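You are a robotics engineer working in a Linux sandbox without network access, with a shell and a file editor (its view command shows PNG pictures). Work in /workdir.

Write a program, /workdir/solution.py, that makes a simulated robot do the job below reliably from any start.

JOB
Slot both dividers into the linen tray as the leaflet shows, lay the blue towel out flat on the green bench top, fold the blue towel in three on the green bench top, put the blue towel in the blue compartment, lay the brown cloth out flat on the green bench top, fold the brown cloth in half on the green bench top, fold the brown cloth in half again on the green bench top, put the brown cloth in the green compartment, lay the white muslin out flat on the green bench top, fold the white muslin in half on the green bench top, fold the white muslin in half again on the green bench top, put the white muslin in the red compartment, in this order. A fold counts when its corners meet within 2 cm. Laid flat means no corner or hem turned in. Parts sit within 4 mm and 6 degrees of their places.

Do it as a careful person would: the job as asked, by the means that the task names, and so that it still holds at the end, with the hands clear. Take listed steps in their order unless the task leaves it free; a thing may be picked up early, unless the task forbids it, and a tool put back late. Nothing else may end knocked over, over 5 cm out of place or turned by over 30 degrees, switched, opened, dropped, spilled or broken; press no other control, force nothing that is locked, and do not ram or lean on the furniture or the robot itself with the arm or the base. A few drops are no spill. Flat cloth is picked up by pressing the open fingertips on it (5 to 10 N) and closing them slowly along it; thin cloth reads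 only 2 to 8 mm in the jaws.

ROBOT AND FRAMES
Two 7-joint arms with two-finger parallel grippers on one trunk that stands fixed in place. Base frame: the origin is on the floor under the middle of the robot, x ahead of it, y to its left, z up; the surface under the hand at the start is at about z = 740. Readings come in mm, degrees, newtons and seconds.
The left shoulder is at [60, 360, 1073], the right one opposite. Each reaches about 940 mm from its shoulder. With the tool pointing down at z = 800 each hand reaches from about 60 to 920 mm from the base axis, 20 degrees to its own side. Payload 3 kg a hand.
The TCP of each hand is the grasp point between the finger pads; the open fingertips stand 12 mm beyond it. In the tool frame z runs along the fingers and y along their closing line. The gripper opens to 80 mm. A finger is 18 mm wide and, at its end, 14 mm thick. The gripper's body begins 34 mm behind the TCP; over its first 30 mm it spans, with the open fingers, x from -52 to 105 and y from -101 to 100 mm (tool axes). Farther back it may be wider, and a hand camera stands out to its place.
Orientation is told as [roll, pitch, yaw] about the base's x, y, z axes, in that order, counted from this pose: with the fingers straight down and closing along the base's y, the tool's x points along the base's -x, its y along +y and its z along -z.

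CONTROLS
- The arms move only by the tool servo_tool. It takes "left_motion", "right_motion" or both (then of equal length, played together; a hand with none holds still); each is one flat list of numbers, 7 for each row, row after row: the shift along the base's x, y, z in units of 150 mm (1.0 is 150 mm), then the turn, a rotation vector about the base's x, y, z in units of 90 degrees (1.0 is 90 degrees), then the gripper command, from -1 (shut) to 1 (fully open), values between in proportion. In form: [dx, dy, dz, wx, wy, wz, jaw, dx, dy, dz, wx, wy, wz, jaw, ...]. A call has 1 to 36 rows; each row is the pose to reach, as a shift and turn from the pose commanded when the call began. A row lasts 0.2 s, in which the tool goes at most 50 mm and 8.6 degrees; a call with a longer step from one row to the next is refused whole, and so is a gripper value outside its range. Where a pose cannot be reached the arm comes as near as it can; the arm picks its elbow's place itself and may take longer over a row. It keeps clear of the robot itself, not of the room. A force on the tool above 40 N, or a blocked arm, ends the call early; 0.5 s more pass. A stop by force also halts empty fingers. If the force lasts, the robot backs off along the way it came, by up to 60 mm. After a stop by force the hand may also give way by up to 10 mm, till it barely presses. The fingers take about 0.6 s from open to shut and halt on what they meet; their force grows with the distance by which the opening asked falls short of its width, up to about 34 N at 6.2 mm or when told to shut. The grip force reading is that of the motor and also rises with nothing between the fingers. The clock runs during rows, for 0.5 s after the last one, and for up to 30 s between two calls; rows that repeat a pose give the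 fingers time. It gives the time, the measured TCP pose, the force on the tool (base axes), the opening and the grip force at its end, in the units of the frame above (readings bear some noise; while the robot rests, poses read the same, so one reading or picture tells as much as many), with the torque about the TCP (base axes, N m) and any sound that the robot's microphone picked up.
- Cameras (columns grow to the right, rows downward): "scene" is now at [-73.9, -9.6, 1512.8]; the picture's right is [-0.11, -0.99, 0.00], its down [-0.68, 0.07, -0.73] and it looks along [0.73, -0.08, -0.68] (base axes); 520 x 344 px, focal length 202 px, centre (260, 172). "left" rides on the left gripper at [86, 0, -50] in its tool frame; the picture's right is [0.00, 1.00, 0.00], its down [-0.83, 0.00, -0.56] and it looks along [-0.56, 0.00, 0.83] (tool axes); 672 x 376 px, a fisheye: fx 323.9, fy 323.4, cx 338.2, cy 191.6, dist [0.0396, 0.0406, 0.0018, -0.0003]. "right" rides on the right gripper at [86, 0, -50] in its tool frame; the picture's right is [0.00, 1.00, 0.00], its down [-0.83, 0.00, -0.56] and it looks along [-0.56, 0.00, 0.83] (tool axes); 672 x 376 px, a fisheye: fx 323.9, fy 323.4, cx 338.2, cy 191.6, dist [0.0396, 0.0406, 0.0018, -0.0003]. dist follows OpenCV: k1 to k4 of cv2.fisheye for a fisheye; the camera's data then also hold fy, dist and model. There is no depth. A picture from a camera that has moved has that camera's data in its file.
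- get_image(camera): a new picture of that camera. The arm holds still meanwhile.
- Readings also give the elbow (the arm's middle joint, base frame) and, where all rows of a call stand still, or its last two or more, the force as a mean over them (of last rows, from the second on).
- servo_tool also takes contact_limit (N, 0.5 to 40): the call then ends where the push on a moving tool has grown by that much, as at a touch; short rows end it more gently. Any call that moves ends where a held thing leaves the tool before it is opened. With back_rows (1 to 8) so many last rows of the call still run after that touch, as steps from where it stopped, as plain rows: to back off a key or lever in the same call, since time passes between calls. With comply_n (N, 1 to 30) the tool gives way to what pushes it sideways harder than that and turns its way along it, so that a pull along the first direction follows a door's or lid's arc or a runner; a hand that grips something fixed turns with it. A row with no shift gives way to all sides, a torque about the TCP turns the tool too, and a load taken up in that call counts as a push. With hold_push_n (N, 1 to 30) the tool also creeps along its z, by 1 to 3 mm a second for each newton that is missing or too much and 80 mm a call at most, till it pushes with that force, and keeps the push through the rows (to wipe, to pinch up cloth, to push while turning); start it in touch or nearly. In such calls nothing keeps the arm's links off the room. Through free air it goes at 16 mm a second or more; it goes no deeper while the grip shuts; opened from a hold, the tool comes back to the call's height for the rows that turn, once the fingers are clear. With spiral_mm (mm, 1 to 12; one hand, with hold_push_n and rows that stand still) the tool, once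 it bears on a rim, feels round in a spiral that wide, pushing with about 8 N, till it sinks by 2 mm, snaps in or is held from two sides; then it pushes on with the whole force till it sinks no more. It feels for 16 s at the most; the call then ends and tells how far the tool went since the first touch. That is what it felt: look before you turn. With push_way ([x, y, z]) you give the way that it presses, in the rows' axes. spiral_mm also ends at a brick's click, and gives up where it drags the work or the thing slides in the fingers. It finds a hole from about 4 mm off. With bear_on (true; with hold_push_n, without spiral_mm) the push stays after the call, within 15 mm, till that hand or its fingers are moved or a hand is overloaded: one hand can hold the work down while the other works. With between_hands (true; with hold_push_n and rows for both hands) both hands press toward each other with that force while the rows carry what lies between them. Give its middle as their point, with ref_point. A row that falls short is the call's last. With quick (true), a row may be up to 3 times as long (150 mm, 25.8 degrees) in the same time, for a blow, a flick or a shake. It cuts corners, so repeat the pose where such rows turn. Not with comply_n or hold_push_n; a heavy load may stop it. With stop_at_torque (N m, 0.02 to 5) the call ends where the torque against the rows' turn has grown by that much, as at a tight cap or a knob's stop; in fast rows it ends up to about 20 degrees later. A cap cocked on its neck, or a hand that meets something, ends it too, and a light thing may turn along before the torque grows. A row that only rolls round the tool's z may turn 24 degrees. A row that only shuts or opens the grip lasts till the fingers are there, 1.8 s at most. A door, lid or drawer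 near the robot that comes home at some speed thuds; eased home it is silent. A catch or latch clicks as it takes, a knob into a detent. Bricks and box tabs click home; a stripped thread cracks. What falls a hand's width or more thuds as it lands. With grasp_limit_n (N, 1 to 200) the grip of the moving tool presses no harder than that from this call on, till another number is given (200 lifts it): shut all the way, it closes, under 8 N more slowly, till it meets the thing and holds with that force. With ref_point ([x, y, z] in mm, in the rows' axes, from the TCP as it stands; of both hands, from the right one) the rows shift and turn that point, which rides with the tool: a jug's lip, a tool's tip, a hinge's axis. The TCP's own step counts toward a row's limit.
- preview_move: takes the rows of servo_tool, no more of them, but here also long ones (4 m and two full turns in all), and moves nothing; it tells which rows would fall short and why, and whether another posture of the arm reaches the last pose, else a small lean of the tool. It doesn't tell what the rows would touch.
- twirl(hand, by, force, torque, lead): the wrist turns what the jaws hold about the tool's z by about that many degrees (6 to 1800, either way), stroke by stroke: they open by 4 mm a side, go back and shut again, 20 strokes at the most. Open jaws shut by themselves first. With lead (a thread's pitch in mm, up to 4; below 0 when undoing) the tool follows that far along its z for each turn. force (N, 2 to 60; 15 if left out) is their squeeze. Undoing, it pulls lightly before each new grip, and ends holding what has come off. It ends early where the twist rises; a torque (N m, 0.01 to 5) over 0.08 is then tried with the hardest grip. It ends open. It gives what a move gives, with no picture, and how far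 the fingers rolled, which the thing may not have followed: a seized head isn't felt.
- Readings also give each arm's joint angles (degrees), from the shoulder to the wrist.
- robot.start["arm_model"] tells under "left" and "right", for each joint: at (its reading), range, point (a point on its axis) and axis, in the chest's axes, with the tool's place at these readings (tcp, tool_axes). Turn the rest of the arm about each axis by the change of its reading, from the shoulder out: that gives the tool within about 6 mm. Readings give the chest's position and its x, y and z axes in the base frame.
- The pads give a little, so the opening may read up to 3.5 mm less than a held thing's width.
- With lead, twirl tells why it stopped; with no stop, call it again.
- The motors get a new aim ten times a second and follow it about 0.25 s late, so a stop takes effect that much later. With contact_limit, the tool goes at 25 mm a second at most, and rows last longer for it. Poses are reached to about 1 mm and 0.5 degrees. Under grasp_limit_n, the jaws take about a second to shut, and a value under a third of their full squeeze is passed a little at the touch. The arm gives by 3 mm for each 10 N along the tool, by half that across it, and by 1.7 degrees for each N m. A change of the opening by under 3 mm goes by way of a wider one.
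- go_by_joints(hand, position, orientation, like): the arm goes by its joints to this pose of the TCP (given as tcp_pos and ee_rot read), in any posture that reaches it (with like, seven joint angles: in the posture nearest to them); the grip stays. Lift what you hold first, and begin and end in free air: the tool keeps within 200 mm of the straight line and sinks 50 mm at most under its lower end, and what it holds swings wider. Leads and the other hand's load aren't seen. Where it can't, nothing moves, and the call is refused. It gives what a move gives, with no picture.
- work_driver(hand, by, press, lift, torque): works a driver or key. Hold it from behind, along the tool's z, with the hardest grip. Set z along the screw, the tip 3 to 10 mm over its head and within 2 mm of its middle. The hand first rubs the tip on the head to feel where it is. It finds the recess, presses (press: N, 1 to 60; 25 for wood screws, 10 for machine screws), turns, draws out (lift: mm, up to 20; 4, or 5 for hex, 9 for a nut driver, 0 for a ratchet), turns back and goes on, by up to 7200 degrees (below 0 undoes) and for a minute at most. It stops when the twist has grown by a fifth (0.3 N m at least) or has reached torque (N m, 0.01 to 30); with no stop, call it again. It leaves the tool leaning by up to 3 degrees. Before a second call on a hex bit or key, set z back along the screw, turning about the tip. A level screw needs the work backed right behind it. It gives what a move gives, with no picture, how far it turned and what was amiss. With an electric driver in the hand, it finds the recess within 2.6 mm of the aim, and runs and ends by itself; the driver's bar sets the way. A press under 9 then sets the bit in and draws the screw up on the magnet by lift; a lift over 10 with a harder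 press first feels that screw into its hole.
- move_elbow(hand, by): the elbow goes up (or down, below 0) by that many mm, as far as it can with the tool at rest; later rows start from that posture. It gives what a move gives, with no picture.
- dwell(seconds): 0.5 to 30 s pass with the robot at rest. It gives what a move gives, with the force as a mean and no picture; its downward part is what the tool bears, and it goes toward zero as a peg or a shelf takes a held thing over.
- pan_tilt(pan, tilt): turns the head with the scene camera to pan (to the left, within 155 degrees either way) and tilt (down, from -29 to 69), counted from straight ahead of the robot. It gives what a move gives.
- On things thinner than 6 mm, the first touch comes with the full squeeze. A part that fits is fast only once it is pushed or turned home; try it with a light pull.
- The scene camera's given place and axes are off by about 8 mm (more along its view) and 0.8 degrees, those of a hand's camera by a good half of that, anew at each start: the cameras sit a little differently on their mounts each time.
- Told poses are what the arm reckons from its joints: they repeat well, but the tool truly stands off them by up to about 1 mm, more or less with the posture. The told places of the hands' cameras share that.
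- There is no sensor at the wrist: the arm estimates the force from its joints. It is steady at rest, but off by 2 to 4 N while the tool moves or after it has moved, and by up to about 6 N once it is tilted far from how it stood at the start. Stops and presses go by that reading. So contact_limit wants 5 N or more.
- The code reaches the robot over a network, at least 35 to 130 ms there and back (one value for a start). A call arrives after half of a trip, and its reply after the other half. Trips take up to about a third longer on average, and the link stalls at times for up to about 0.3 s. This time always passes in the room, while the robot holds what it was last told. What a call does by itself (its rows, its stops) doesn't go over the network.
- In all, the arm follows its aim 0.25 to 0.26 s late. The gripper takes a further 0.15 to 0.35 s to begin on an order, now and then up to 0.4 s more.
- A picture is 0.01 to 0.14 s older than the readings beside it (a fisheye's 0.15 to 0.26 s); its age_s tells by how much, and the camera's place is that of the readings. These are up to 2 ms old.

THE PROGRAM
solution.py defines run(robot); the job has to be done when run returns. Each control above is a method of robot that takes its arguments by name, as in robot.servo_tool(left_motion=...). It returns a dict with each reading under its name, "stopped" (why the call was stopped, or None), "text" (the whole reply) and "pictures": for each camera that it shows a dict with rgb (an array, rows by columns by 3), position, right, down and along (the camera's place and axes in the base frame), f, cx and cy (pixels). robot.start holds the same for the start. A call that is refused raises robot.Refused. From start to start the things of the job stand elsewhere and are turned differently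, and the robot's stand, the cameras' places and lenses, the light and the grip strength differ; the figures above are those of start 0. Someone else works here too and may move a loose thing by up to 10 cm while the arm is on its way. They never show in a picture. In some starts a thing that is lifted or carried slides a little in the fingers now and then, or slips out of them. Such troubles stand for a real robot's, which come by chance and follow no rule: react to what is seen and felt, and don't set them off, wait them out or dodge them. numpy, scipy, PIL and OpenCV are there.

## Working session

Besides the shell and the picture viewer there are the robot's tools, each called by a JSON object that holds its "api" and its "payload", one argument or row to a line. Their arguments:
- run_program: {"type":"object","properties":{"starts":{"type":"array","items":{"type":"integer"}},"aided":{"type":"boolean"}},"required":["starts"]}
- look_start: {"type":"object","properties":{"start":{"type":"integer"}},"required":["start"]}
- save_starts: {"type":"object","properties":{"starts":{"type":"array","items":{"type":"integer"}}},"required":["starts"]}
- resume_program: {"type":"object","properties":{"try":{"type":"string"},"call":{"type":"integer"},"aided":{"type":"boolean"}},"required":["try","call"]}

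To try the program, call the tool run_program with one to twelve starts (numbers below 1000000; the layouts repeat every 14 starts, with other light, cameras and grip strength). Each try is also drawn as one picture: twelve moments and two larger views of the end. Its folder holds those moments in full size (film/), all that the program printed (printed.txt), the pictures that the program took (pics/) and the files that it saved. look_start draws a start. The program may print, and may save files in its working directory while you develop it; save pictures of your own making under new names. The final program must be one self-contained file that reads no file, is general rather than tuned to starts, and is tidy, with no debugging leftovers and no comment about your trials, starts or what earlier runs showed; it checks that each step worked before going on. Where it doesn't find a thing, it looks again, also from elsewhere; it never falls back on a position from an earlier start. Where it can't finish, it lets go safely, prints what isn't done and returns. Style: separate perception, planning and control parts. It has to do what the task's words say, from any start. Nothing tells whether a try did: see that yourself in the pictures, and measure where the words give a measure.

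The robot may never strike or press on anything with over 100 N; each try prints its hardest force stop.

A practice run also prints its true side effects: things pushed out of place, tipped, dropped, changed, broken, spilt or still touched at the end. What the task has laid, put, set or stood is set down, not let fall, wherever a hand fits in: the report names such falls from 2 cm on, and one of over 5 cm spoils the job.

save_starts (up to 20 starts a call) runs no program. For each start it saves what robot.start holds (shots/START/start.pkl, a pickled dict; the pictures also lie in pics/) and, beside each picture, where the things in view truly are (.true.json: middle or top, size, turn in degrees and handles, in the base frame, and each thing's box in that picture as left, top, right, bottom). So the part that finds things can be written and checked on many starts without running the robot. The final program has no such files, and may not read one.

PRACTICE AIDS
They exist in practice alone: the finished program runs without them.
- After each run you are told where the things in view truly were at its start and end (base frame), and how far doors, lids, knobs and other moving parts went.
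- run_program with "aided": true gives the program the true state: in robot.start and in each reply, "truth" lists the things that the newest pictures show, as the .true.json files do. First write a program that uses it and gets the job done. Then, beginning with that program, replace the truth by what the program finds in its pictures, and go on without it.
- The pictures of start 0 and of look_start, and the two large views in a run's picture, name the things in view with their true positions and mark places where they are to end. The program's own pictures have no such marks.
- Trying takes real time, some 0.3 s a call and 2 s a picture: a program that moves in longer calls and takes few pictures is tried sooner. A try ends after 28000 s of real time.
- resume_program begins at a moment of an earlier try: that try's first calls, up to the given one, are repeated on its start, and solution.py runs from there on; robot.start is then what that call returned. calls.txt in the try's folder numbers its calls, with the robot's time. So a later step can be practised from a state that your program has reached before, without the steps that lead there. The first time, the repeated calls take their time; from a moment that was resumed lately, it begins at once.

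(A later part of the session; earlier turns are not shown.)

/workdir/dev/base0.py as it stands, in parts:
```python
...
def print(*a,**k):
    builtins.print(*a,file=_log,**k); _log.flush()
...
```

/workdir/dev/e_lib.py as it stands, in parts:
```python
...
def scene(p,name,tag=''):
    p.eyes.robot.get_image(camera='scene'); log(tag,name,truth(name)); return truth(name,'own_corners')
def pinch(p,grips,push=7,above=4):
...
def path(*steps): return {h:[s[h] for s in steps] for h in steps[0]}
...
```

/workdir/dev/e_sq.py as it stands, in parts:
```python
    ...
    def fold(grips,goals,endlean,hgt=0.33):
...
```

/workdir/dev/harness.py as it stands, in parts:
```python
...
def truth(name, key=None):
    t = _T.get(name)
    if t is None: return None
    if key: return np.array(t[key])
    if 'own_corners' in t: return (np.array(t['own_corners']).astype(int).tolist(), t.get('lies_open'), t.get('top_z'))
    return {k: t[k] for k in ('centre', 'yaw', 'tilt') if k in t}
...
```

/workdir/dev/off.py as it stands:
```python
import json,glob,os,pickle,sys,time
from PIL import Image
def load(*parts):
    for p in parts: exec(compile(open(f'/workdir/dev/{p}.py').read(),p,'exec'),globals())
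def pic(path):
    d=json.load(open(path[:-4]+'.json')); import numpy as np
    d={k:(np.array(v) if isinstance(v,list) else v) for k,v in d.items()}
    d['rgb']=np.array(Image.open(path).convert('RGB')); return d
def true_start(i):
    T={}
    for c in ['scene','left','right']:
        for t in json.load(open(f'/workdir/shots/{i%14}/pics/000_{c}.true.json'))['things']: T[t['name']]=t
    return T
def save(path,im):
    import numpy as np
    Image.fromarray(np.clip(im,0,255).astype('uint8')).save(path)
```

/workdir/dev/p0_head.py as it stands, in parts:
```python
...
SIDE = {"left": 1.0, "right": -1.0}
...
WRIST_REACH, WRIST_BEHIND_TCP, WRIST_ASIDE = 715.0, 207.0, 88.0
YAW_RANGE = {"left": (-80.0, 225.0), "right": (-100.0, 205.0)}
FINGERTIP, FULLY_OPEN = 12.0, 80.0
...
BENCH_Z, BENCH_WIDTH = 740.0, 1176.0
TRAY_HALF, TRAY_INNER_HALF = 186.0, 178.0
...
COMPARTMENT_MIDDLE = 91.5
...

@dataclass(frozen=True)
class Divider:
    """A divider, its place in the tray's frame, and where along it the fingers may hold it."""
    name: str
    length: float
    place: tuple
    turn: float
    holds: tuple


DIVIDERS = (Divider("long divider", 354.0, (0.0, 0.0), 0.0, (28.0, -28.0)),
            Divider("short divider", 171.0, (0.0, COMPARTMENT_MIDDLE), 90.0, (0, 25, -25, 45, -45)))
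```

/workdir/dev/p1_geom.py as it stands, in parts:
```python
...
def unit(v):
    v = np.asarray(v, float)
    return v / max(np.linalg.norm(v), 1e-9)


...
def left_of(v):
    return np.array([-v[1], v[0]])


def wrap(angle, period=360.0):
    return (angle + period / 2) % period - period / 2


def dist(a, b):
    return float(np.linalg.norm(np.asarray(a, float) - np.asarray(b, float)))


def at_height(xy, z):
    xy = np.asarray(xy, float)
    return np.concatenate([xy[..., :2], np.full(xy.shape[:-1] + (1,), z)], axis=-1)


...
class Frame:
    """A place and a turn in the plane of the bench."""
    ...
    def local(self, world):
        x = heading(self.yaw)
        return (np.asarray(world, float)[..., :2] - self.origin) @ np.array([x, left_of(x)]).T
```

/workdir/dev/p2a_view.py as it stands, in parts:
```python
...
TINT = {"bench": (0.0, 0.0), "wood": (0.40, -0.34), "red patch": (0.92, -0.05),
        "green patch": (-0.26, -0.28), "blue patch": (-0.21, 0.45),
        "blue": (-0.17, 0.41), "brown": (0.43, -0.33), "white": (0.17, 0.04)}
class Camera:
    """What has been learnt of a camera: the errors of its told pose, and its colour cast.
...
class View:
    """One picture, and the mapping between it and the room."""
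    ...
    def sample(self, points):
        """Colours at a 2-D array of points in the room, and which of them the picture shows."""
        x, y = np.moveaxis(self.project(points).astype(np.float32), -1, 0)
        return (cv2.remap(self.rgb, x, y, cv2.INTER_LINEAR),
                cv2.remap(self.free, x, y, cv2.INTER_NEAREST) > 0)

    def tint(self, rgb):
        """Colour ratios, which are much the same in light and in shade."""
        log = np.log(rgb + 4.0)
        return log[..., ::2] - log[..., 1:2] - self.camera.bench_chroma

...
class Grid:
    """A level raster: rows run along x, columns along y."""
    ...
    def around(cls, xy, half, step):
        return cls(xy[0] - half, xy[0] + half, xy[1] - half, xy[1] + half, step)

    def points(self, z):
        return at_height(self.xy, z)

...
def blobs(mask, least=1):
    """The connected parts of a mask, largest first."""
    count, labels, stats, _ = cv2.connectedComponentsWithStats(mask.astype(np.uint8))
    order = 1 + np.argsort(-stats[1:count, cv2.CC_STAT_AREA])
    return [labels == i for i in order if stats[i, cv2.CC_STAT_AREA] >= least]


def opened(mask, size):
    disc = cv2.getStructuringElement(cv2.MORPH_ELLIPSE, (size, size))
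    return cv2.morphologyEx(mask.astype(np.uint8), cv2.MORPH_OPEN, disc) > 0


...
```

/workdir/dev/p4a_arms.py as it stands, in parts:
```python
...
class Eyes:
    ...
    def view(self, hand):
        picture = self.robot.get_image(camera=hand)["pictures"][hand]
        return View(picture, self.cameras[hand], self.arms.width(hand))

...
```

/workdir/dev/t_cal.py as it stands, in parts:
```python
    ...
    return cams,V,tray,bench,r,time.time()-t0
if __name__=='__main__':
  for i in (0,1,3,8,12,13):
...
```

View /workdir/v/m.png

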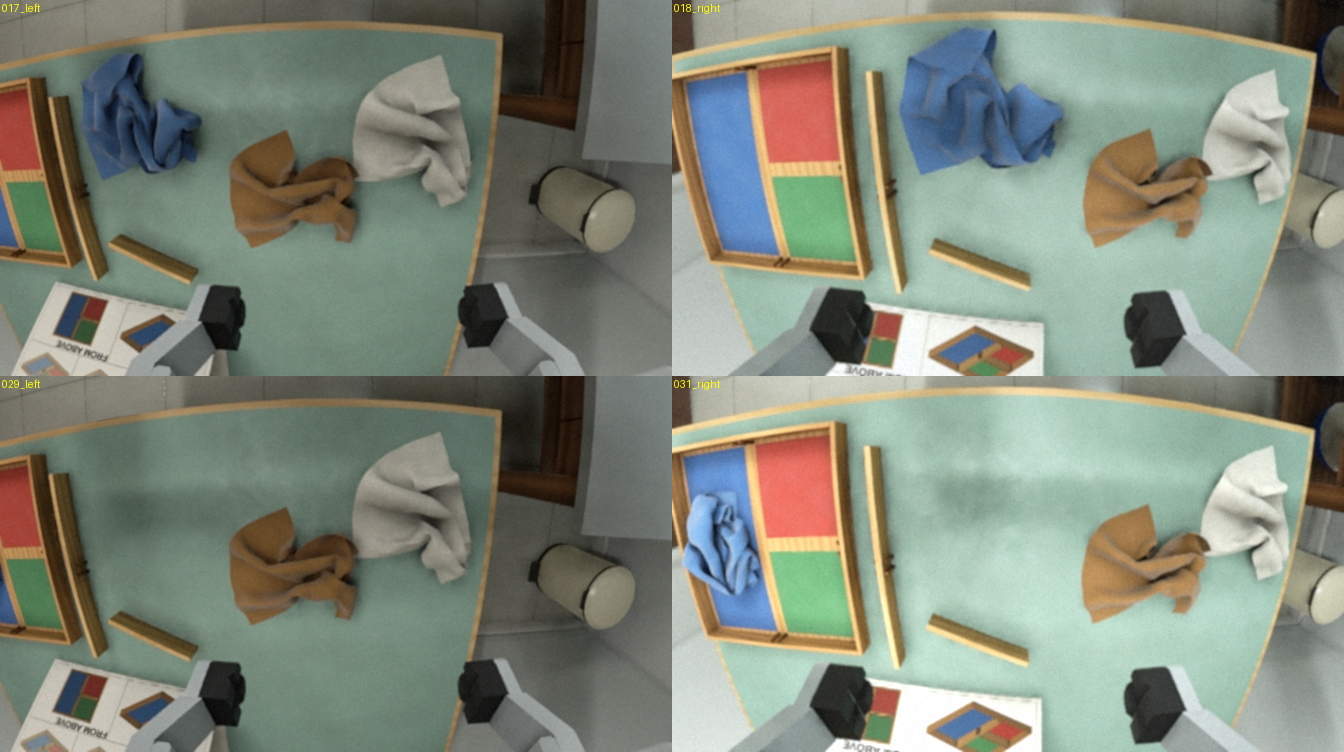

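```bash
cd /workdir; python3 -c "
import pickle
s=pickle.load(open('shots/0/start.pkl','rb'))
import numpy as np
for h in ('left','right'):
    m=s['arm_model'][h]
    print(h, m.keys() if isinstance(m,dict) else type(m))
    for k,v in m.items(): print('  ',k,v)
print(s.keys())
"; grep CLEAR runs/011_start10/log.txt | cut -c1-330 | head -20; head -c 1500 runs/011_start10/calls.txt
```

```text
left dict_keys(['at', 'range', 'point', 'axis', 'slides', 'tcp', 'tool_axes'])
   at [21.26, -2.95, 6.7, 133.77, 0.48, 49.1, 27.67]
   range [[-164.0, 164.0], [-99.0, 99.0], [-164.0, 164.0], [6.0, 174.0], [-164.0, 164.0], [-33.0, 179.0], [-209.0, 119.0]]
   point [[60.0, 360.0, 0.0], [60.0, 360.0, 0.0], [44.9, 365.9, 315.6], [117.6, 327.2, 319.8], [422.4, 166.8, 131.0], [422.4, 166.8, 131.0], [500.5, 125.9, 24.1]]
   axis [[0.0, 0.0, -1.0], [0.3626, 0.9319, 0.0], [0.0479, -0.0186, -0.9987], [0.4687, 0.8834, 0.006], [-0.6701, 0.3511, 0.654], [0.4639, 0.8859, -0.0003], [-0.0007, 0.0007, 1.0]]
   slides [False, False, False, False, False, False, False]
   tcp [500.5, 125.9, -75.9]
   tool_axes [[-1.0, -0.0006, -0.0007], [-0.0006, 1.0, -0.0007], [0.0007, -0.0007, -1.0]]
right dict_keys(['at', 'range', 'point', 'axis', 'slides', 'tcp', 'tool_axes'])
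   at [3.78, -3.19, 1.54, 133.68, 0.13, 49.54, 5.27]
   range [[-164.0, 164.0], [-99.0, 99.0], [-164.0, 164.0], [6.0, 174.0], [-164.0, 164.0], [-33.0, 179.0], [-209.0, 119.0]]
   point [[60.0, -360.0, 0.0], [60.0, -360.0, 0.0], [42.4, -361.2, 315.5], [124.5, -353.5, 320.1], [468.6, -321.7, 133.5], [468.6, -321.7, 133.5], [556.2, -313.7, 26.5]]
   axis [[0.0, 0.0, 1.0], [-0.066, 0.9978, 0.0], [-0.0555, -0.0037, 0.9985], [-0.0927, 0.9957, -0.0015], [0.7574, 0.0696, -0.6493], [-0.0913, 0.9958, 0.0002], [-0.0005, 0.0001, -1.0]]
   slides [False, False, False, False, False, False, False]
   tcp [556.1, -313.7, -73.5]
   tool_axes [[-1.0, 0.0005, 0.0005], [0.0005, 1.0, 0.0001], [-0.0005, 0.0001, -1.0]]
dict_keys(['stopped', 'text', 't', 'left_tcp_pos', 'left_ee_rot', 'left_ft_force', 'left_wrist_torque', 'left_grip_width', 'left_finger_force', 'left_joint angles', 'left_elbow', 'right_tcp_pos', 'right_ee_rot', 'right_ft_force', 'right_wrist_torque', 'right_grip_width', 'right_finger_force', 'right_joint angles', 'right_elbow', 'chest position', 'chest axes', 'head pan, tilt', 'pictures', 'arm_model'])
[ 14    16s w   51] CLEAR 0 0 90 77.5 left hand would fall short: row 4 (row 4: the arm would meet the other arm; short by 10.0 mm and 0.0 degrees; another posture of the arm reaches the last pose) right hand would fall short: row 4 (row 4: the arm would meet the other arm; short by 12.0 mm and 0.
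[ 14    16s w   57] CLEAR 0 0 30 165.0 right hand would fall short: row 4 (row 4: the arm would meet the other arm; short by 31.0 mm and 0.0 degrees; another posture of the arm reaches the last pose)
[ 14    16s w   62] CLEAR -45 45 90 77.5 left hand would fall short: row 4 (row 4: the arm would meet the other arm; short by 10.0 mm and 0.0 degrees; another posture of the arm reaches the last pose) right hand would fall short: row 4 (row 4: the arm would meet the other arm; short by 12.0 mm and 0.
[ 14    16s w   71] CLEAR -45 45 30 200.0 left hand would fall short: row 4 (row 4: the arm would meet the other arm; short by 13.0 mm and 0.0 degrees; another posture of the arm reaches the last pose) right hand would fall short: row 4 (row 4: the arm would meet the other arm; short by 12.0 mm and 0.
[ 14    16s w   76] CLEAR 45 -45 90 77.5 left hand would fall short: row 4 (row 4: the arm would meet the other arm; short by 12.0 mm and 0.0 degrees; another posture of the arm reaches the last pose) right hand would fall short: row 4 (row 4: the arm would meet the other arm; short by 12.0 mm and 0.
[ 14    16s w   84] CLEAR 45 -45 30 156.25 right hand would fall short: row 4 (row 4: the arm would meet the other arm; short by 22.0 mm and 0.0 degrees; another posture of the arm reaches the last pose)
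[ 14    16s w   89] CLEAR -80 90 90 77.5 left hand would fall short: row 4 (row 4: the arm would meet the other arm; short by 10.0 mm and 0.0 degrees; another posture of the arm reaches the last pose) right hand would fall short: row 4 (row 4: the arm would meet the other arm; short by 12.0 mm and 0.
[ 14    16s w   94] CLEAR -80 90 30 340 left hand would fall short: row 3 (row 3: the arm is stretched; short by 4.0 mm and 0.0 degrees; another posture of the arm reaches the last pose)
[ 14    16s w   99] CLEAR 90 90 90 147.5 left hand would fall short: row 4 (row 4: the arm would meet the other arm; short by 15.0 mm and 0.0 degrees; another posture of the arm reaches the last pose)
[ 14    16s w  109] CLEAR 90 90 30 191.25 left hand would fall short: row 4 (row 4: the arm would meet the other arm; short by 23.0 mm and 0.0 degrees; another posture of the arm reaches the last pose) right hand would fall short: row 4 (row 4: the arm would meet the other arm; short by 12.0 mm and 0.
[ 14    16s w  118] CLEAR 90 -90 90 165.0 left hand would fall short: row 4 (row 4: the arm would meet the other arm; short by 10.0 mm and 0.0 degrees; another posture of the arm reaches the last pose) right hand would fall short: row 4 (row 4: the arm would meet the other arm; short by 20.0 mm and 0.
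[ 14    16s w  128] CLEAR 90 -90 30 191.25 left hand would fall short: row 4 (row 4: the arm would meet the other arm; short by 23.0 mm and 0.0 degrees; another posture of the arm reaches the last pose) right hand would fall short: row 4 (row 4: the arm would meet the other arm; short by 12.0 mm and 0.
[ 14    16s w  133] CLEAR 135 45 90 217.5 left hand would fall short: row 4 (row 4: joint 7 at its end (1 is at the shoulder); short by 4.0 mm and 0.0 degrees; another posture of the arm reaches the last pose)
[ 14    16s w  138] CLEAR 135 45 30 340 left hand would fall short: row 3, 4 (row 3: joint 7 at its end (1 is at the shoulder); short by 120.0 mm and 0.0 degrees; another posture of the arm reaches the last pose)
[ 14    16s w  147] CLEAR 180 180 90 340 right hand would fall short: row 2, 3, 4 (row 2: joint 2, 7 at its end (1 is at the shoulder); short by 2.0 mm and 34.0 degrees; another posture of the arm reaches the last pose)
[ 14    16s w  174] CLEAR 180 180 30 340 left hand would fall short: row 3 (row 3: the arm is stretched; short by 4.0 mm and 0.0 degrees; another posture of the arm reaches the last pose) right hand would fall short: row 2, 3, 4 (row 2: joint 2, 7 at its end (1 is at the shoulder); short by 2.0 mm an
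1 1.7 s servo_tool
2 1.8 s get_image
3 1.9 s get_image
4 4.2 s servo_tool
5 4.3 s get_image
6 4.4 s get_image
7 7.2 s servo_tool
8 8.4 s servo_tool
9 8.5 s get_image
10 8.6 s get_image
11 11.6 s servo_tool
12 11.7 s get_image
13 11.8 s get_image
14 15.7 s servo_tool
15 15.8 s preview_move
16 15.9 s preview_move
17 16.0 s preview_move
18 16.1 s preview_move
19 16.2 s preview_move
20 16.3 s preview_move
21 16.4 s preview_move
22 16.5 s preview_move
23 16.5 s preview_move
24 16.6 s preview_move
25 16.7 s preview_move
26 16.8 s preview_move
27 16.9 s preview_move
28 17.0 s preview_move
29 17.1 s preview_move
30 17.2 s preview_move
31 17.3 s preview_move
32 17.4 s preview_move
33 17.5 s preview_move
34 17.6 s preview_move
35 17.7 s preview_move
36 17.8 s preview_move
37 17.9 s preview_move
38 18.0 s preview_move
39 18.1 s preview_move
40 18.1 s preview_move
41 18.2 s preview_move
42 18.3 s preview_move
43 18.4 s preview_move
44 18.5 s preview_move
45 18.6 s preview_move
46 18.7 s preview_move
47 18.8 s preview_move
48 18.9 s preview_move
49 19.0 s preview_move
50 19.1 s preview_move
51 19.4 s preview_move
52 19.4 s preview_move
53 19.5 s preview_move
54 19.6 s preview_move
55 19.7 s preview_move
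56 19.8 s preview_move
57 19.9 s preview_move
58 20.0 s preview_move
59 20.1 s preview_move
60 20.2 s preview_move
61 20.3 s preview_move
62 20.4 s preview_move
63 20.5 s preview_move
64 20.6 s preview_move
65 20.7 s preview_move
66 20.8 s preview_move
67 20.9 s preview_move
68 21.0 s prev
```

```bash
cd /workdir
cat dev/t_div.py; cat runs/011_start2/pics/029_left.json; ls runs/011_start{4,9,10}/pics/*.png | tr '\n' ' '; cut -c1-200 runs/011_start4/truth.txt | head -30
```

```text
exec(open('/workdir/dev/t_cal.py').read().split("if __name__")[0])
ims=[]
for i in (0,1,3,8,12,13):
    cams,V,t,b,(tray,bench,e),dt=calib(f'runs/008_start{i}',dict(left=[0,2,4],right=[0,1,3,4]))
    T=true_start(i)
    for d,k in ((DIVIDERS[0],0),(DIVIDERS[1],5)):
        v=V['right'][k]; f=spot_divider([v],d,tray,bench); tr=np.array(T[d.name]['centre'][:2])
        im=cv2.resize(v.rgb,None,fx=2,fy=2).astype('uint8').copy()
        if f is None: print(i,d.name,'no spot'); f=Frame(tr.astype(float),T[d.name]['yaw']+90)
        g=fit_frame(f,lambda f,s:match_divider(v,d,f,s),0); M=match_divider(v,d,g,2.5)
        print(i,d.name,f.origin-tr,g.origin-tr,[len(m.local) for m in M])
        for m in M:
            if len(m.local):
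                for p in m.pixels: cv2.circle(im,tuple((2*p+.5).astype(int)),1,(255,0,0),-1)
        c=(2*v.project(at_height(tr,760))).astype(int); w=(110 if k==0 else 140); h=210 if k==0 else 80
        im=np.pad(im,((300,300),(300,300),(0,0)))[c[1]+300-h:c[1]+300+h,c[0]+300-w:c[0]+300+w]
        ims.append(im)
A=np.hstack(ims[0::2]); B=np.hstack(ims[1::2]); W=max(A.shape[1],B.shape[1])
save('v/m.png',np.vstack([np.pad(x,((0,0),(0,W-x.shape[1]),(0,0))) for x in (A,B)]))
{"position": [635.0, 152.4, 1221.0], "right": [0.0001, 1.0, 0.0036], "down": [0.9498, -0.0012, 0.3126], "along": [0.3126, 0.0033, -0.9498], "f": 323.9, "cx": 338.2, "cy": 191.6, "fy": 323.4, "dist": [0.0396, 0.0406, 0.0018, -0.0003], "model": "fisheye", "age_s": 0.22}runs/011_start10/pics/000_left.png runs/011_start10/pics/000_right.png runs/011_start10/pics/000_scene.png runs/011_start10/pics/002_left.png runs/011_start10/pics/003_right.png runs/011_start10/pics/005_left.png runs/011_start10/pics/006_right.png runs/011_start10/pics/010_left.png runs/011_start10/pics/011_right.png runs/011_start10/pics/013_left.png runs/011_start10/pics/014_right.png runs/011_start10/pics/099_left.png runs/011_start10/pics/100_right.png runs/011_start10/pics/113_left.png runs/011_start10/pics/114_right.png runs/011_start10/pics/124_left.png runs/011_start10/pics/125_right.png runs/011_start4/pics/000_left.png runs/011_start4/pics/000_right.png runs/011_start4/pics/000_scene.png runs/011_start4/pics/002_left.png runs/011_start4/pics/003_right.png runs/011_start4/pics/005_left.png runs/011_start4/pics/006_right.png runs/011_start4/pics/010_left.png runs/011_start4/pics/011_right.png runs/011_start4/pics/013_left.png runs/011_start4/pics/014_right.png runs/011_start4/pics/017_left.png runs/011_start4/pics/018_right.png runs/011_start4/pics/030_left.png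 runs/011_start4/pics/031_right.png runs/011_start9/pics/000_left.png runs/011_start9/pics/000_right.png runs/011_start9/pics/000_scene.png runs/011_start9/pics/002_left.png runs/011_start9/pics/003_right.png runs/011_start9/pics/005_left.png runs/011_start9/pics/006_right.png runs/011_start9/pics/010_left.png runs/011_start9/pics/011_right.png runs/011_start9/pics/013_left.png runs/011_start9/pics/014_right.png runs/011_start9/pics/017_left.png runs/011_start9/pics/018_right.png runs/011_start9/pics/029_left.png runs/011_start9/pics/031_right.png 2 left {"long divider": {"name": "long divider", "centre": [781.0, -344.0, 761.0], "size": [22.0, 354.0, 42.0], "yaw": -96.0, "tilt": 0, "foot_top_z": [740.0, 782.0]}, "short divider": {"name": "short
3 right {"long divider": {"name": "long divider", "centre": [781.0, -344.0, 761.0], "size": [22.0, 354.0, 42.0], "yaw": -96.0, "tilt": 0, "foot_top_z": [740.0, 782.0]}, "short divider": {"name": "shor
5 left {"long divider": {"name": "long divider", "centre": [781.0, -344.0, 761.0], "size": [22.0, 354.0, 42.0], "yaw": -96.0, "tilt": 0, "foot_top_z": [740.0, 782.0]}, "short divider": {"name": "short
6 right {"long divider": {"name": "long divider", "centre": [781.0, -344.0, 761.0], "size": [22.0, 354.0, 42.0], "yaw": -96.0, "tilt": 0, "foot_top_z": [740.0, 782.0]}, "short divider": {"name": "shor
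9 left {"long divider": {"name": "long divider", "centre": [781.0, -344.0, 761.0], "size": [22.0, 354.0, 42.0], "yaw": -96.0, "tilt": 0, "foot_top_z": [740.0, 782.0]}, "short divider": {"name": "short
10 right {"long divider": {"name": "long divider", "centre": [781.0, -344.0, 761.0], "size": [22.0, 354.0, 42.0], "yaw": -96.0, "tilt": 0, "foot_top_z": [740.0, 782.0]}, "short divider": {"name": "sho
12 left {"long divider": {"name": "long divider", "centre": [781.0, -344.0, 761.0], "size": [22.0, 354.0, 42.0], "yaw": -96.0, "tilt": 0, "foot_top_z": [740.0, 782.0]}, "short divider": {"name": "shor
13 right {"long divider": {"name": "long divider", "centre": [781.0, -344.0, 761.0], "size": [22.0, 354.0, 42.0], "yaw": -96.0, "tilt": 0, "foot_top_z": [740.0, 782.0]}, "short divider": {"name": "sho
15 left {"long divider": {"name": "long divider", "centre": [781.0, -344.0, 761.0], "size": [22.0, 354.0, 42.0], "yaw": -96.0, "tilt": 0, "foot_top_z": [740.0, 782.0]}, "short divider": {"name": "shor
16 right {"long divider": {"name": "long divider", "centre": [781.0, -344.0, 761.0], "size": [22.0, 354.0, 42.0], "yaw": -96.0, "tilt": 0, "foot_top_z": [740.0, 782.0]}, "short divider": {"name": "sho
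25 left {"long divider": {"name": "long divider", "centre": [781.0, -344.0, 761.0], "size": [22.0, 354.0, 42.0], "yaw": -96.0, "tilt": 0, "foot_top_z": [740.0, 782.0]}, "short divider": {"name": "shor
26 right {"long divider": {"name": "long divider", "centre": [781.0, -344.0, 761.0], "size": [22.0, 354.0, 42.0], "yaw": -96.0, "tilt": 0, "foot_top_z": [740.0, 782.0]}, "short divider": {"name": "sho
```

```bash
cd /workdir; cat > dev/ds.py <<'E'
exec(open('/workdir/dev/off.py').read())
def load_run(run):
    """-> tray, bench, list of (call, cam, View, truth)"""
    t,b,c=pickle.load(open(f'{run}/cal.pkl','rb'))
    cams={}
    for h in c: cams[h]=Camera(); cams[h].__dict__.update(c[h])
    files=[f for f in sorted(glob.glob(f'{run}/pics/*.png'),key=lambda f:int(os.path.basename(f).split('_')[0])) if not os.path.basename(f).startswith('000')]
    lines=[l.split(' ',2) for l in open(f'{run}/truth.txt')] if os.path.exists(f'{run}/truth.txt') else []
    out=[]
    for i,f in enumerate(files):
        cam=f[:-4].split('_')[-1]
        tr=json.loads(lines[i][2]) if i<len(lines) else {}
        out.append(dict(file=f,call=int(lines[i][0]) if i<len(lines) else -1,cam=cam,truth=tr))
    return Frame(**t),Frame(**b),cams,out
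def view_of(e,cams,op=80): return View(pic(e['file']),cams[e['cam']],op)
def overview_pairs(es):
    P=[]
    for a,b in zip(es,es[1:]):
        if a['cam']=='left' and b['cam']=='right':
            pa=json.load(open(a['file'][:-4]+'.json'))['position']; pb=json.load(open(b['file'][:-4]+'.json'))['position']
            if abs(pa[2]-pb[2])<8 and abs(pa[0]-pb[0])<25 and 200<pa[1]-pb[1]<450: P.append((a,b))
    return P
E
cat > dev/t_seg.py <<'E'
exec(open('/workdir/dev/ds.py').read()); load('p0_head','p1_geom','p2a_view','p2b_tray')
rows=[]
for run in ('011_start10','011_start4','011_start9'):
    tray,bench,cams,es=load_run('runs/'+run); a,b=overview_pairs(es)[-1 if run=='011_start10' else 0]
    g=Grid(500,1000,-380,520,2.0); r=[]
    for e in (a,b):
        v=view_of(e,cams); rgb,sh=v.sample(g.points(741)); t=v.tint(cv2.GaussianBlur(rgb,(0,0),0.8))
        r+=[rgb*sh[...,None], np.dstack([128+t[...,0]*400,np.full(sh.shape,128),128+t[...,1]*400])]
    rows.append(np.hstack([x[::-1,::-1] for x in r[:3]]))
save('v/m.png',np.vstack(rows))
E
python3 dev/t_seg.py
```

```text
(no output)
```

View /workdir/v/m.png

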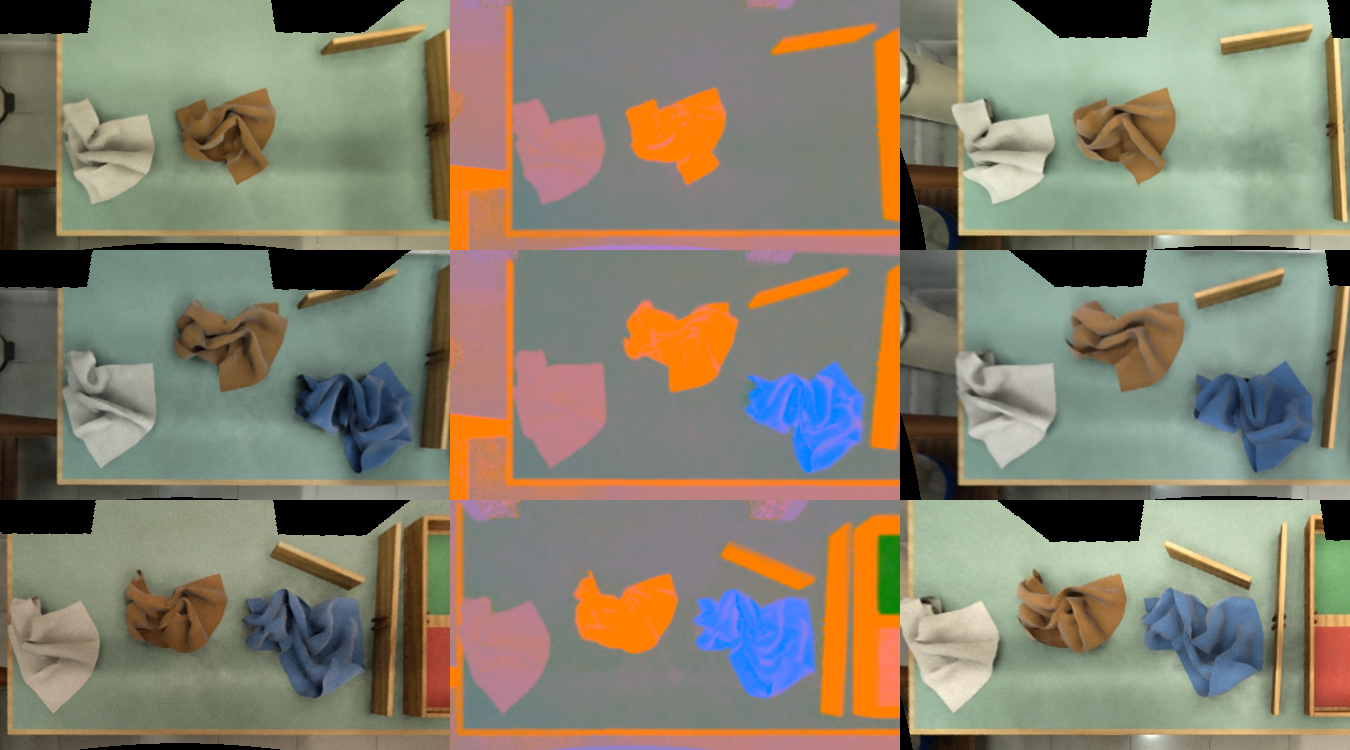

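```bash
cd /workdir; cat > dev/p2c_cloth.py <<'E'


@dataclass(eq=False)
class Tip:
    """A place where a cloth's outline juts out. It may be a corner, or the end of a fold."""
    xy: np.ndarray
    index: int
    inward: np.ndarray
    angle: float
    bluntness: float
    runs: tuple
    mottle: float
    parallax: float
    chance: float = 0.0


def colour_share(view, points, colour):
    """How fully each point shows the cloth's colour rather than the bench's or another cloth's."""
    rgb, shown = view.sample(points)
    rgb = cv2.GaussianBlur(rgb, (0, 0), 0.7)
    tints, own = view.tint(rgb), np.array(TINT[colour])
    share = np.clip(tints @ own / (own @ own), 0.0, 1.0)
    rivals = np.min([np.linalg.norm(tints - TINT[other], axis=-1) * (1.6 if other == "white" else 1.0)
                     for other in CLOTH_COLOURS if other != colour], axis=0)
    mine = np.linalg.norm(tints - share[..., None] * own, axis=-1)
    share[rivals < mine * (1.6 if colour == "white" else 1.0)] = 0.0
    return share, shown, rgb.sum(axis=-1)


class Outline:
    """What a cloth covers of a level surface, as far as all views agree on it."""
    STEP = 2.0

    def __init__(self, grid, mask, shares, brightness):
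        self.grid, self.mask, self.shares, self.brightness = grid, mask, shares, brightness
        self.area = mask.sum() * grid.step ** 2
        self.middle = grid.xy[mask].mean(axis=0)
        self.depth = ndimage.distance_transform_edt(mask) * grid.step
        self.rim = self._trace_rim()

    @classmethod
    def find(cls, views, colour, grid, allowed, z=BENCH_Z + 1):
        shares, shown, brightness = zip(*(colour_share(v, grid.points(z), colour) for v in views))
        shares = [np.where(seen, share, 1.0) for share, seen in zip(shares, shown)]
        covered = (np.min(shares, axis=0) > 0.45) & np.any(shown, axis=0) & allowed
        cores = blobs(opened(covered, 7), 3000 / grid.step ** 2)
        if not cores:
            return None
        mask = ndimage.binary_dilation(cores[0], iterations=8, mask=opened(covered, 2) | cores[0])
        mask = ndimage.binary_fill_holes(mask)
        middle = at_height(grid.xy[mask].mean(axis=0), z)
        nearest = np.argmin([dist(view.position, middle) for view in views])
        return cls(grid, mask, shares, brightness[nearest])

    def _trace_rim(self):
        """Evenly spaced points round the cloth, anticlockwise."""
        fine = cv2.resize(self.mask.astype(np.float32), None, fx=3, fy=3, interpolation=cv2.INTER_LINEAR)
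        contours = cv2.findContours((fine > 0.4).astype(np.uint8), cv2.RETR_EXTERNAL,
                                    cv2.CHAIN_APPROX_NONE)[0]
        cells = max(contours, key=len)[::-1, 0, ::-1].astype(float)
        points = self.grid.first + ndimage.gaussian_filter1d(cells - 1, 2.5, axis=0,
                                                             mode="wrap") * self.grid.step / 3
        closed = np.vstack([points, points[:1]])
        along = np.append(0.0, np.cumsum(np.linalg.norm(np.diff(closed, axis=0), axis=1)))
        steps = np.arange(0.0, along[-1] - self.STEP / 2, self.STEP)
        return np.stack([np.interp(steps, along, closed[:, k]) for k in (0, 1)], axis=1)

    def stretch(self, index, first, last):
        """The rim's points from `first` to `last` mm on from a point of it."""
        way = 1 if last >= first else -1
        offsets = np.arange(round(first / self.STEP), round(last / self.STEP) + way, way)
        return self.rim[(index + offsets) % len(self.rim)]

    def straight_run(self, index, way, tolerance=2.5):
        """How far the rim runs straight on from a point."""
        length = 16.0
        while length < 420:
            points = self.stretch(index, 6 * way, (length + 6) * way)
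            if np.abs((points - points[0]) @ left_of(unit(points[-1] - points[0]))).max() > tolerance:
                break
            length += 6
        return length

    def tips(self):
        ahead, behind = (np.roll(self.rim, k, axis=0) - self.rim for k in (-9, 9))
        turn = 180 - np.degrees(np.arctan2(ahead[:, 0] * behind[:, 1] - ahead[:, 1] * behind[:, 0],
                                           np.sum(ahead * behind, axis=1))) % 360
        peaks = (turn == ndimage.maximum_filter1d(turn, 19, mode="wrap")) & (turn > 28)
        return [self._tip(index) for index in np.flatnonzero(peaks)]

    def _tip(self, index):
        (a, u), (b, v) = (fit_line(self.stretch(index, 6 * way, 30 * way)) for way in (1, -1))
        inward = unit(left_of(u) - left_of(v)) if u @ v < 0 else unit(u + v)
        xy = self.rim[index]
        bluntness = (abs((xy - a) @ left_of(u)) + abs((xy - b) @ left_of(v))) / 2
        near = np.linalg.norm(self.grid.xy - xy, axis=-1) < 45
        inside = self.brightness[near & (self.depth > 4.5)]
        mottle = inside.std() / inside.mean() if len(inside) > 5 else 1.0
        disputed = near & (np.ptp(self.shares, axis=0) > 0.5)
        return Tip(xy, index, inward, float(np.degrees(np.arccos(np.clip(u @ v, -1, 1)))), bluntness,
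                   (self.straight_run(index, 1), self.straight_run(index, -1)), mottle,
                   disputed.sum() * self.grid.step ** 2 / 90)

    def box(self):
        """The smallest rectangle round the cloth: its frame, x along the longer side, and its size."""
        middle, size, turn = cv2.minAreaRect(self.rim.astype(np.float32))
        turn += 90.0 if size[1] > size[0] else 0.0
        return Frame(np.array(middle), wrap(turn, 180.0)), np.array(sorted(size, reverse=True))


def find_cloth(views, colour, tray, bench):
    """The outline of a cloth that lies on the bench, or None."""
    grid = Grid(500, 1080, -500, 560, 2.0)
    on_bench = bench.local(grid.xy)
    allowed = ((on_bench[..., 0] > 2) & (on_bench[..., 1] < -2)
               & (np.abs(tray.local(grid.xy)).max(axis=-1) > TRAY_HALF + 4))
    return Outline.find(views, colour, grid, allowed)
E
python3 - <<'E'
import re
p='/workdir/dev/p1_geom.py'; s=open(p).read()
s=s.replace('''@dataclass
class Frame:''','''def fit_line(points):
    """The middle of the points, and their direction from the first toward the last."""
    middle = points.mean(axis=0)
    direction = np.linalg.svd(points - middle, full_matrices=False)[2][0]
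    return middle, direction if direction @ (points[-1] - points[0]) >= 0 else -direction


@dataclass
class Frame:''')
open(p,'w').write(s)
p='/workdir/dev/p0_head.py'; s=open(p).read()
s=s.replace('''YAW_RANGE = {"left": (-80.0, 225.0), "right": (-100.0, 205.0)}''','''WRIST_TURN = (-203.0, 113.0)''')
s+='''

@dataclass(frozen=True)
class Cloth:
    """A cloth, its size, the layers that each fold makes, and its place in the tray's frame."""
    name: str
    colour: str
    size: tuple
    folds: tuple
    compartment: str
    place: tuple


CLOTHS = (Cloth("blue towel", "blue", (400.0, 300.0), (3,), "blue", (0.0, -COMPARTMENT_MIDDLE)),
          Cloth("brown cloth", "brown", (265.0, 265.0), (2, 2), "green",
                (COMPARTMENT_MIDDLE, COMPARTMENT_MIDDLE)),
          Cloth("white muslin", "white", (265.0, 265.0), (2, 2), "red",
                (-COMPARTMENT_MIDDLE, COMPARTMENT_MIDDLE)))
CLOTH_COLOURS = tuple(cloth.colour for cloth in CLOTHS)
'''
open(p,'w').write(s)
E
cat > dev/t_seg.py <<'E'
exec(open('/workdir/dev/ds.py').read()); load('p0_head','p1_geom','p2a_view','p2b_tray','p2c_cloth')
def draw(o,view,truth=None,half=190,sc=1.0,tips=None,centre=None):
    c=o.middle if centre is None else centre
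    g=Grid.around(c,half,1/sc); im=view.sample(g.points(741))[0]; im=np.ascontiguousarray(np.clip(im*min(1.6,150/np.median(im)),0,255).astype('uint8')[::-1,::-1])
    P=lambda xy:(int(round((c[1]+half-xy[1])*sc))-1,int(round((c[0]+half-xy[0])*sc))-1)
    for q in o.rim[::3]: cv2.circle(im,P(q),0,(255,0,0),-1)
    for k,t in enumerate(o.tips() if tips is None else tips):
        cv2.line(im,P(t.xy),P(t.xy+15*t.inward),(255,255,0),1); cv2.putText(im,f'{t.angle:.0f}' if not t.chance else f'{t.chance*100:.0f}%',P(t.xy-14*t.inward+[0,10]),0,0.35,(0,0,0),1)
    if truth:
        for k,q in enumerate(truth['own_corners']): cv2.circle(im,P(q),4,(255,0,255) if q[2]<746 else (0,255,255),1); cv2.putText(im,str(k),P(np.array(q[:2])+[3,-5]),0,0.35,(255,0,255),1)
    return im
if __name__=='__main__':
  rows=[]
  for run in ('011_start10','011_start4','011_start9'):
    tray,bench,cams,es=load_run('runs/'+run); a,b=overview_pairs(es)[0]
    V=[view_of(e,cams) for e in (a,b)]; r=[]
    for c in CLOTHS:
        t0=time.time(); o=find_cloth(V,c.colour,tray,bench); T=o.tips(); print(run,c.name,o.area,time.time()-t0)
        for t in T: print('   ',t.xy.round(),round(t.angle),round(t.bluntness,1),t.runs,round(t.mottle,3),round(t.parallax,1),round(min(dist(t.xy,q[:2]) for q in b['truth'][c.name]['own_corners'])))
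        r.append(draw(o,V[0] if o.middle[1]>0 else V[1],b['truth'][c.name],160,1.2))
    rows.append(np.hstack(r))
  save('v/m.png',np.vstack(rows))
E
python3 dev/t_seg.py
```

```text
011_start10 blue towel 29640.0 0.12343025207519531
    [ 621. -149.] 71 2.7 (46.0, 22.0) 0.175 0.1 40
    [617. -91.] 177 4.5 (28.0, 22.0) 0.084 0.0 18
    [663. -63.] 163 2.6 (28.0, 22.0) 0.166 1.0 44
    [697. -82.] 160 6.9 (16.0, 22.0) 0.162 2.9 21
    [ 713. -125.] 168 2.6 (28.0, 22.0) 0.193 3.2 62
    [ 699. -209.] 128 1.2 (28.0, 40.0) 0.175 1.2 27
011_start10 brown cloth 24652.0 0.09010815620422363
    [674.  82.] 121 1.6 (58.0, 46.0) 0.286 0.2 51
    [782. 103.] 118 3.4 (118.0, 22.0) 0.171 0.5 21
    [686.   1.] 159 0.6 (22.0, 70.0) 0.139 1.6 88
011_start10 white muslin 25176.0 0.07890510559082031
    [725. 385.] 169 4.2 (16.0, 16.0) 0.15 9.1 29
    [759. 337.] 106 2.4 (16.0, 28.0) 0.141 4.7 8
011_start4 blue towel 31152.0 0.10002517700195312
    [ 644. -165.] 62 0.9 (22.0, 46.0) 0.228 0.2 35
    [695. -81.] 168 6.3 (22.0, 16.0) 0.151 6.7 50
    [724. -93.] 146 4.3 (16.0, 22.0) 0.124 7.4 28
    [ 737. -125.] 151 1.2 (28.0, 40.0) 0.172 7.0 52
    [ 739. -200.] 124 1.0 (58.0, 58.0) 0.14 3.4 66
    [ 652. -293.] 147 5.2 (22.0, 16.0) 0.096 0.0 109
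011_start4 brown cloth 26120.0 0.09597253799438477
    [768.  83.] 114 0.4 (52.0, 46.0) 0.202 3.2 54
    [789. 132.] 144 2.3 (22.0, 52.0) 0.251 2.8 42
    [827. 159.] 130 2.6 (28.0, 16.0) 0.224 6.9 15
    [866.  92.] 151 1.5 (22.0, 22.0) 0.223 5.5 10
    [861.  59.] 132 1.0 (64.0, 22.0) 0.205 7.0 44
    [870. -39.] 177 3.6 (22.0, 28.0) 0.152 0.8 24
011_start4 white muslin 30944.0 0.09679079055786133
    [617. 352.] 158 0.7 (28.0, 58.0) 0.116 4.8 66
    [736. 385.] 156 0.9 (28.0, 16.0) 0.147 14.7 34
    [770. 327.] 105 1.2 (112.0, 22.0) 0.12 0.2 4
011_start9 blue towel 34372.0 0.09672045707702637
    [703. -38.] 84 1.0 (28.0, 22.0) 0.162 1.1 8
    [743.  11.] 89 1.5 (22.0, 28.0) 0.162 4.2 58
    [775.  19.] 146 2.4 (28.0, 22.0) 0.123 6.1 26
    [795. -15.] 105 0.4 (28.0, 22.0) 0.148 8.7 44
    [776. -99.] 104 2.1 (28.0, 46.0) 0.144 3.1 57
011_start9 brown cloth 22724.0 0.0853421688079834
    [798. 259.] 156 4.8 (16.0, 22.0) 0.124 11.6 40
    [810. 215.] 138 1.9 (28.0, 46.0) 0.179 6.5 54
    [803. 181.] 119 0.8 (34.0, 22.0) 0.256 4.8 81
011_start9 white muslin 28224.0 0.08592510223388672
    [795. 473.] 163 5.5 (16.0, 22.0) 0.093 5.2 44
    [775. 436.] 95 2.2 (58.0, 22.0) 0.091 0.5 3
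```

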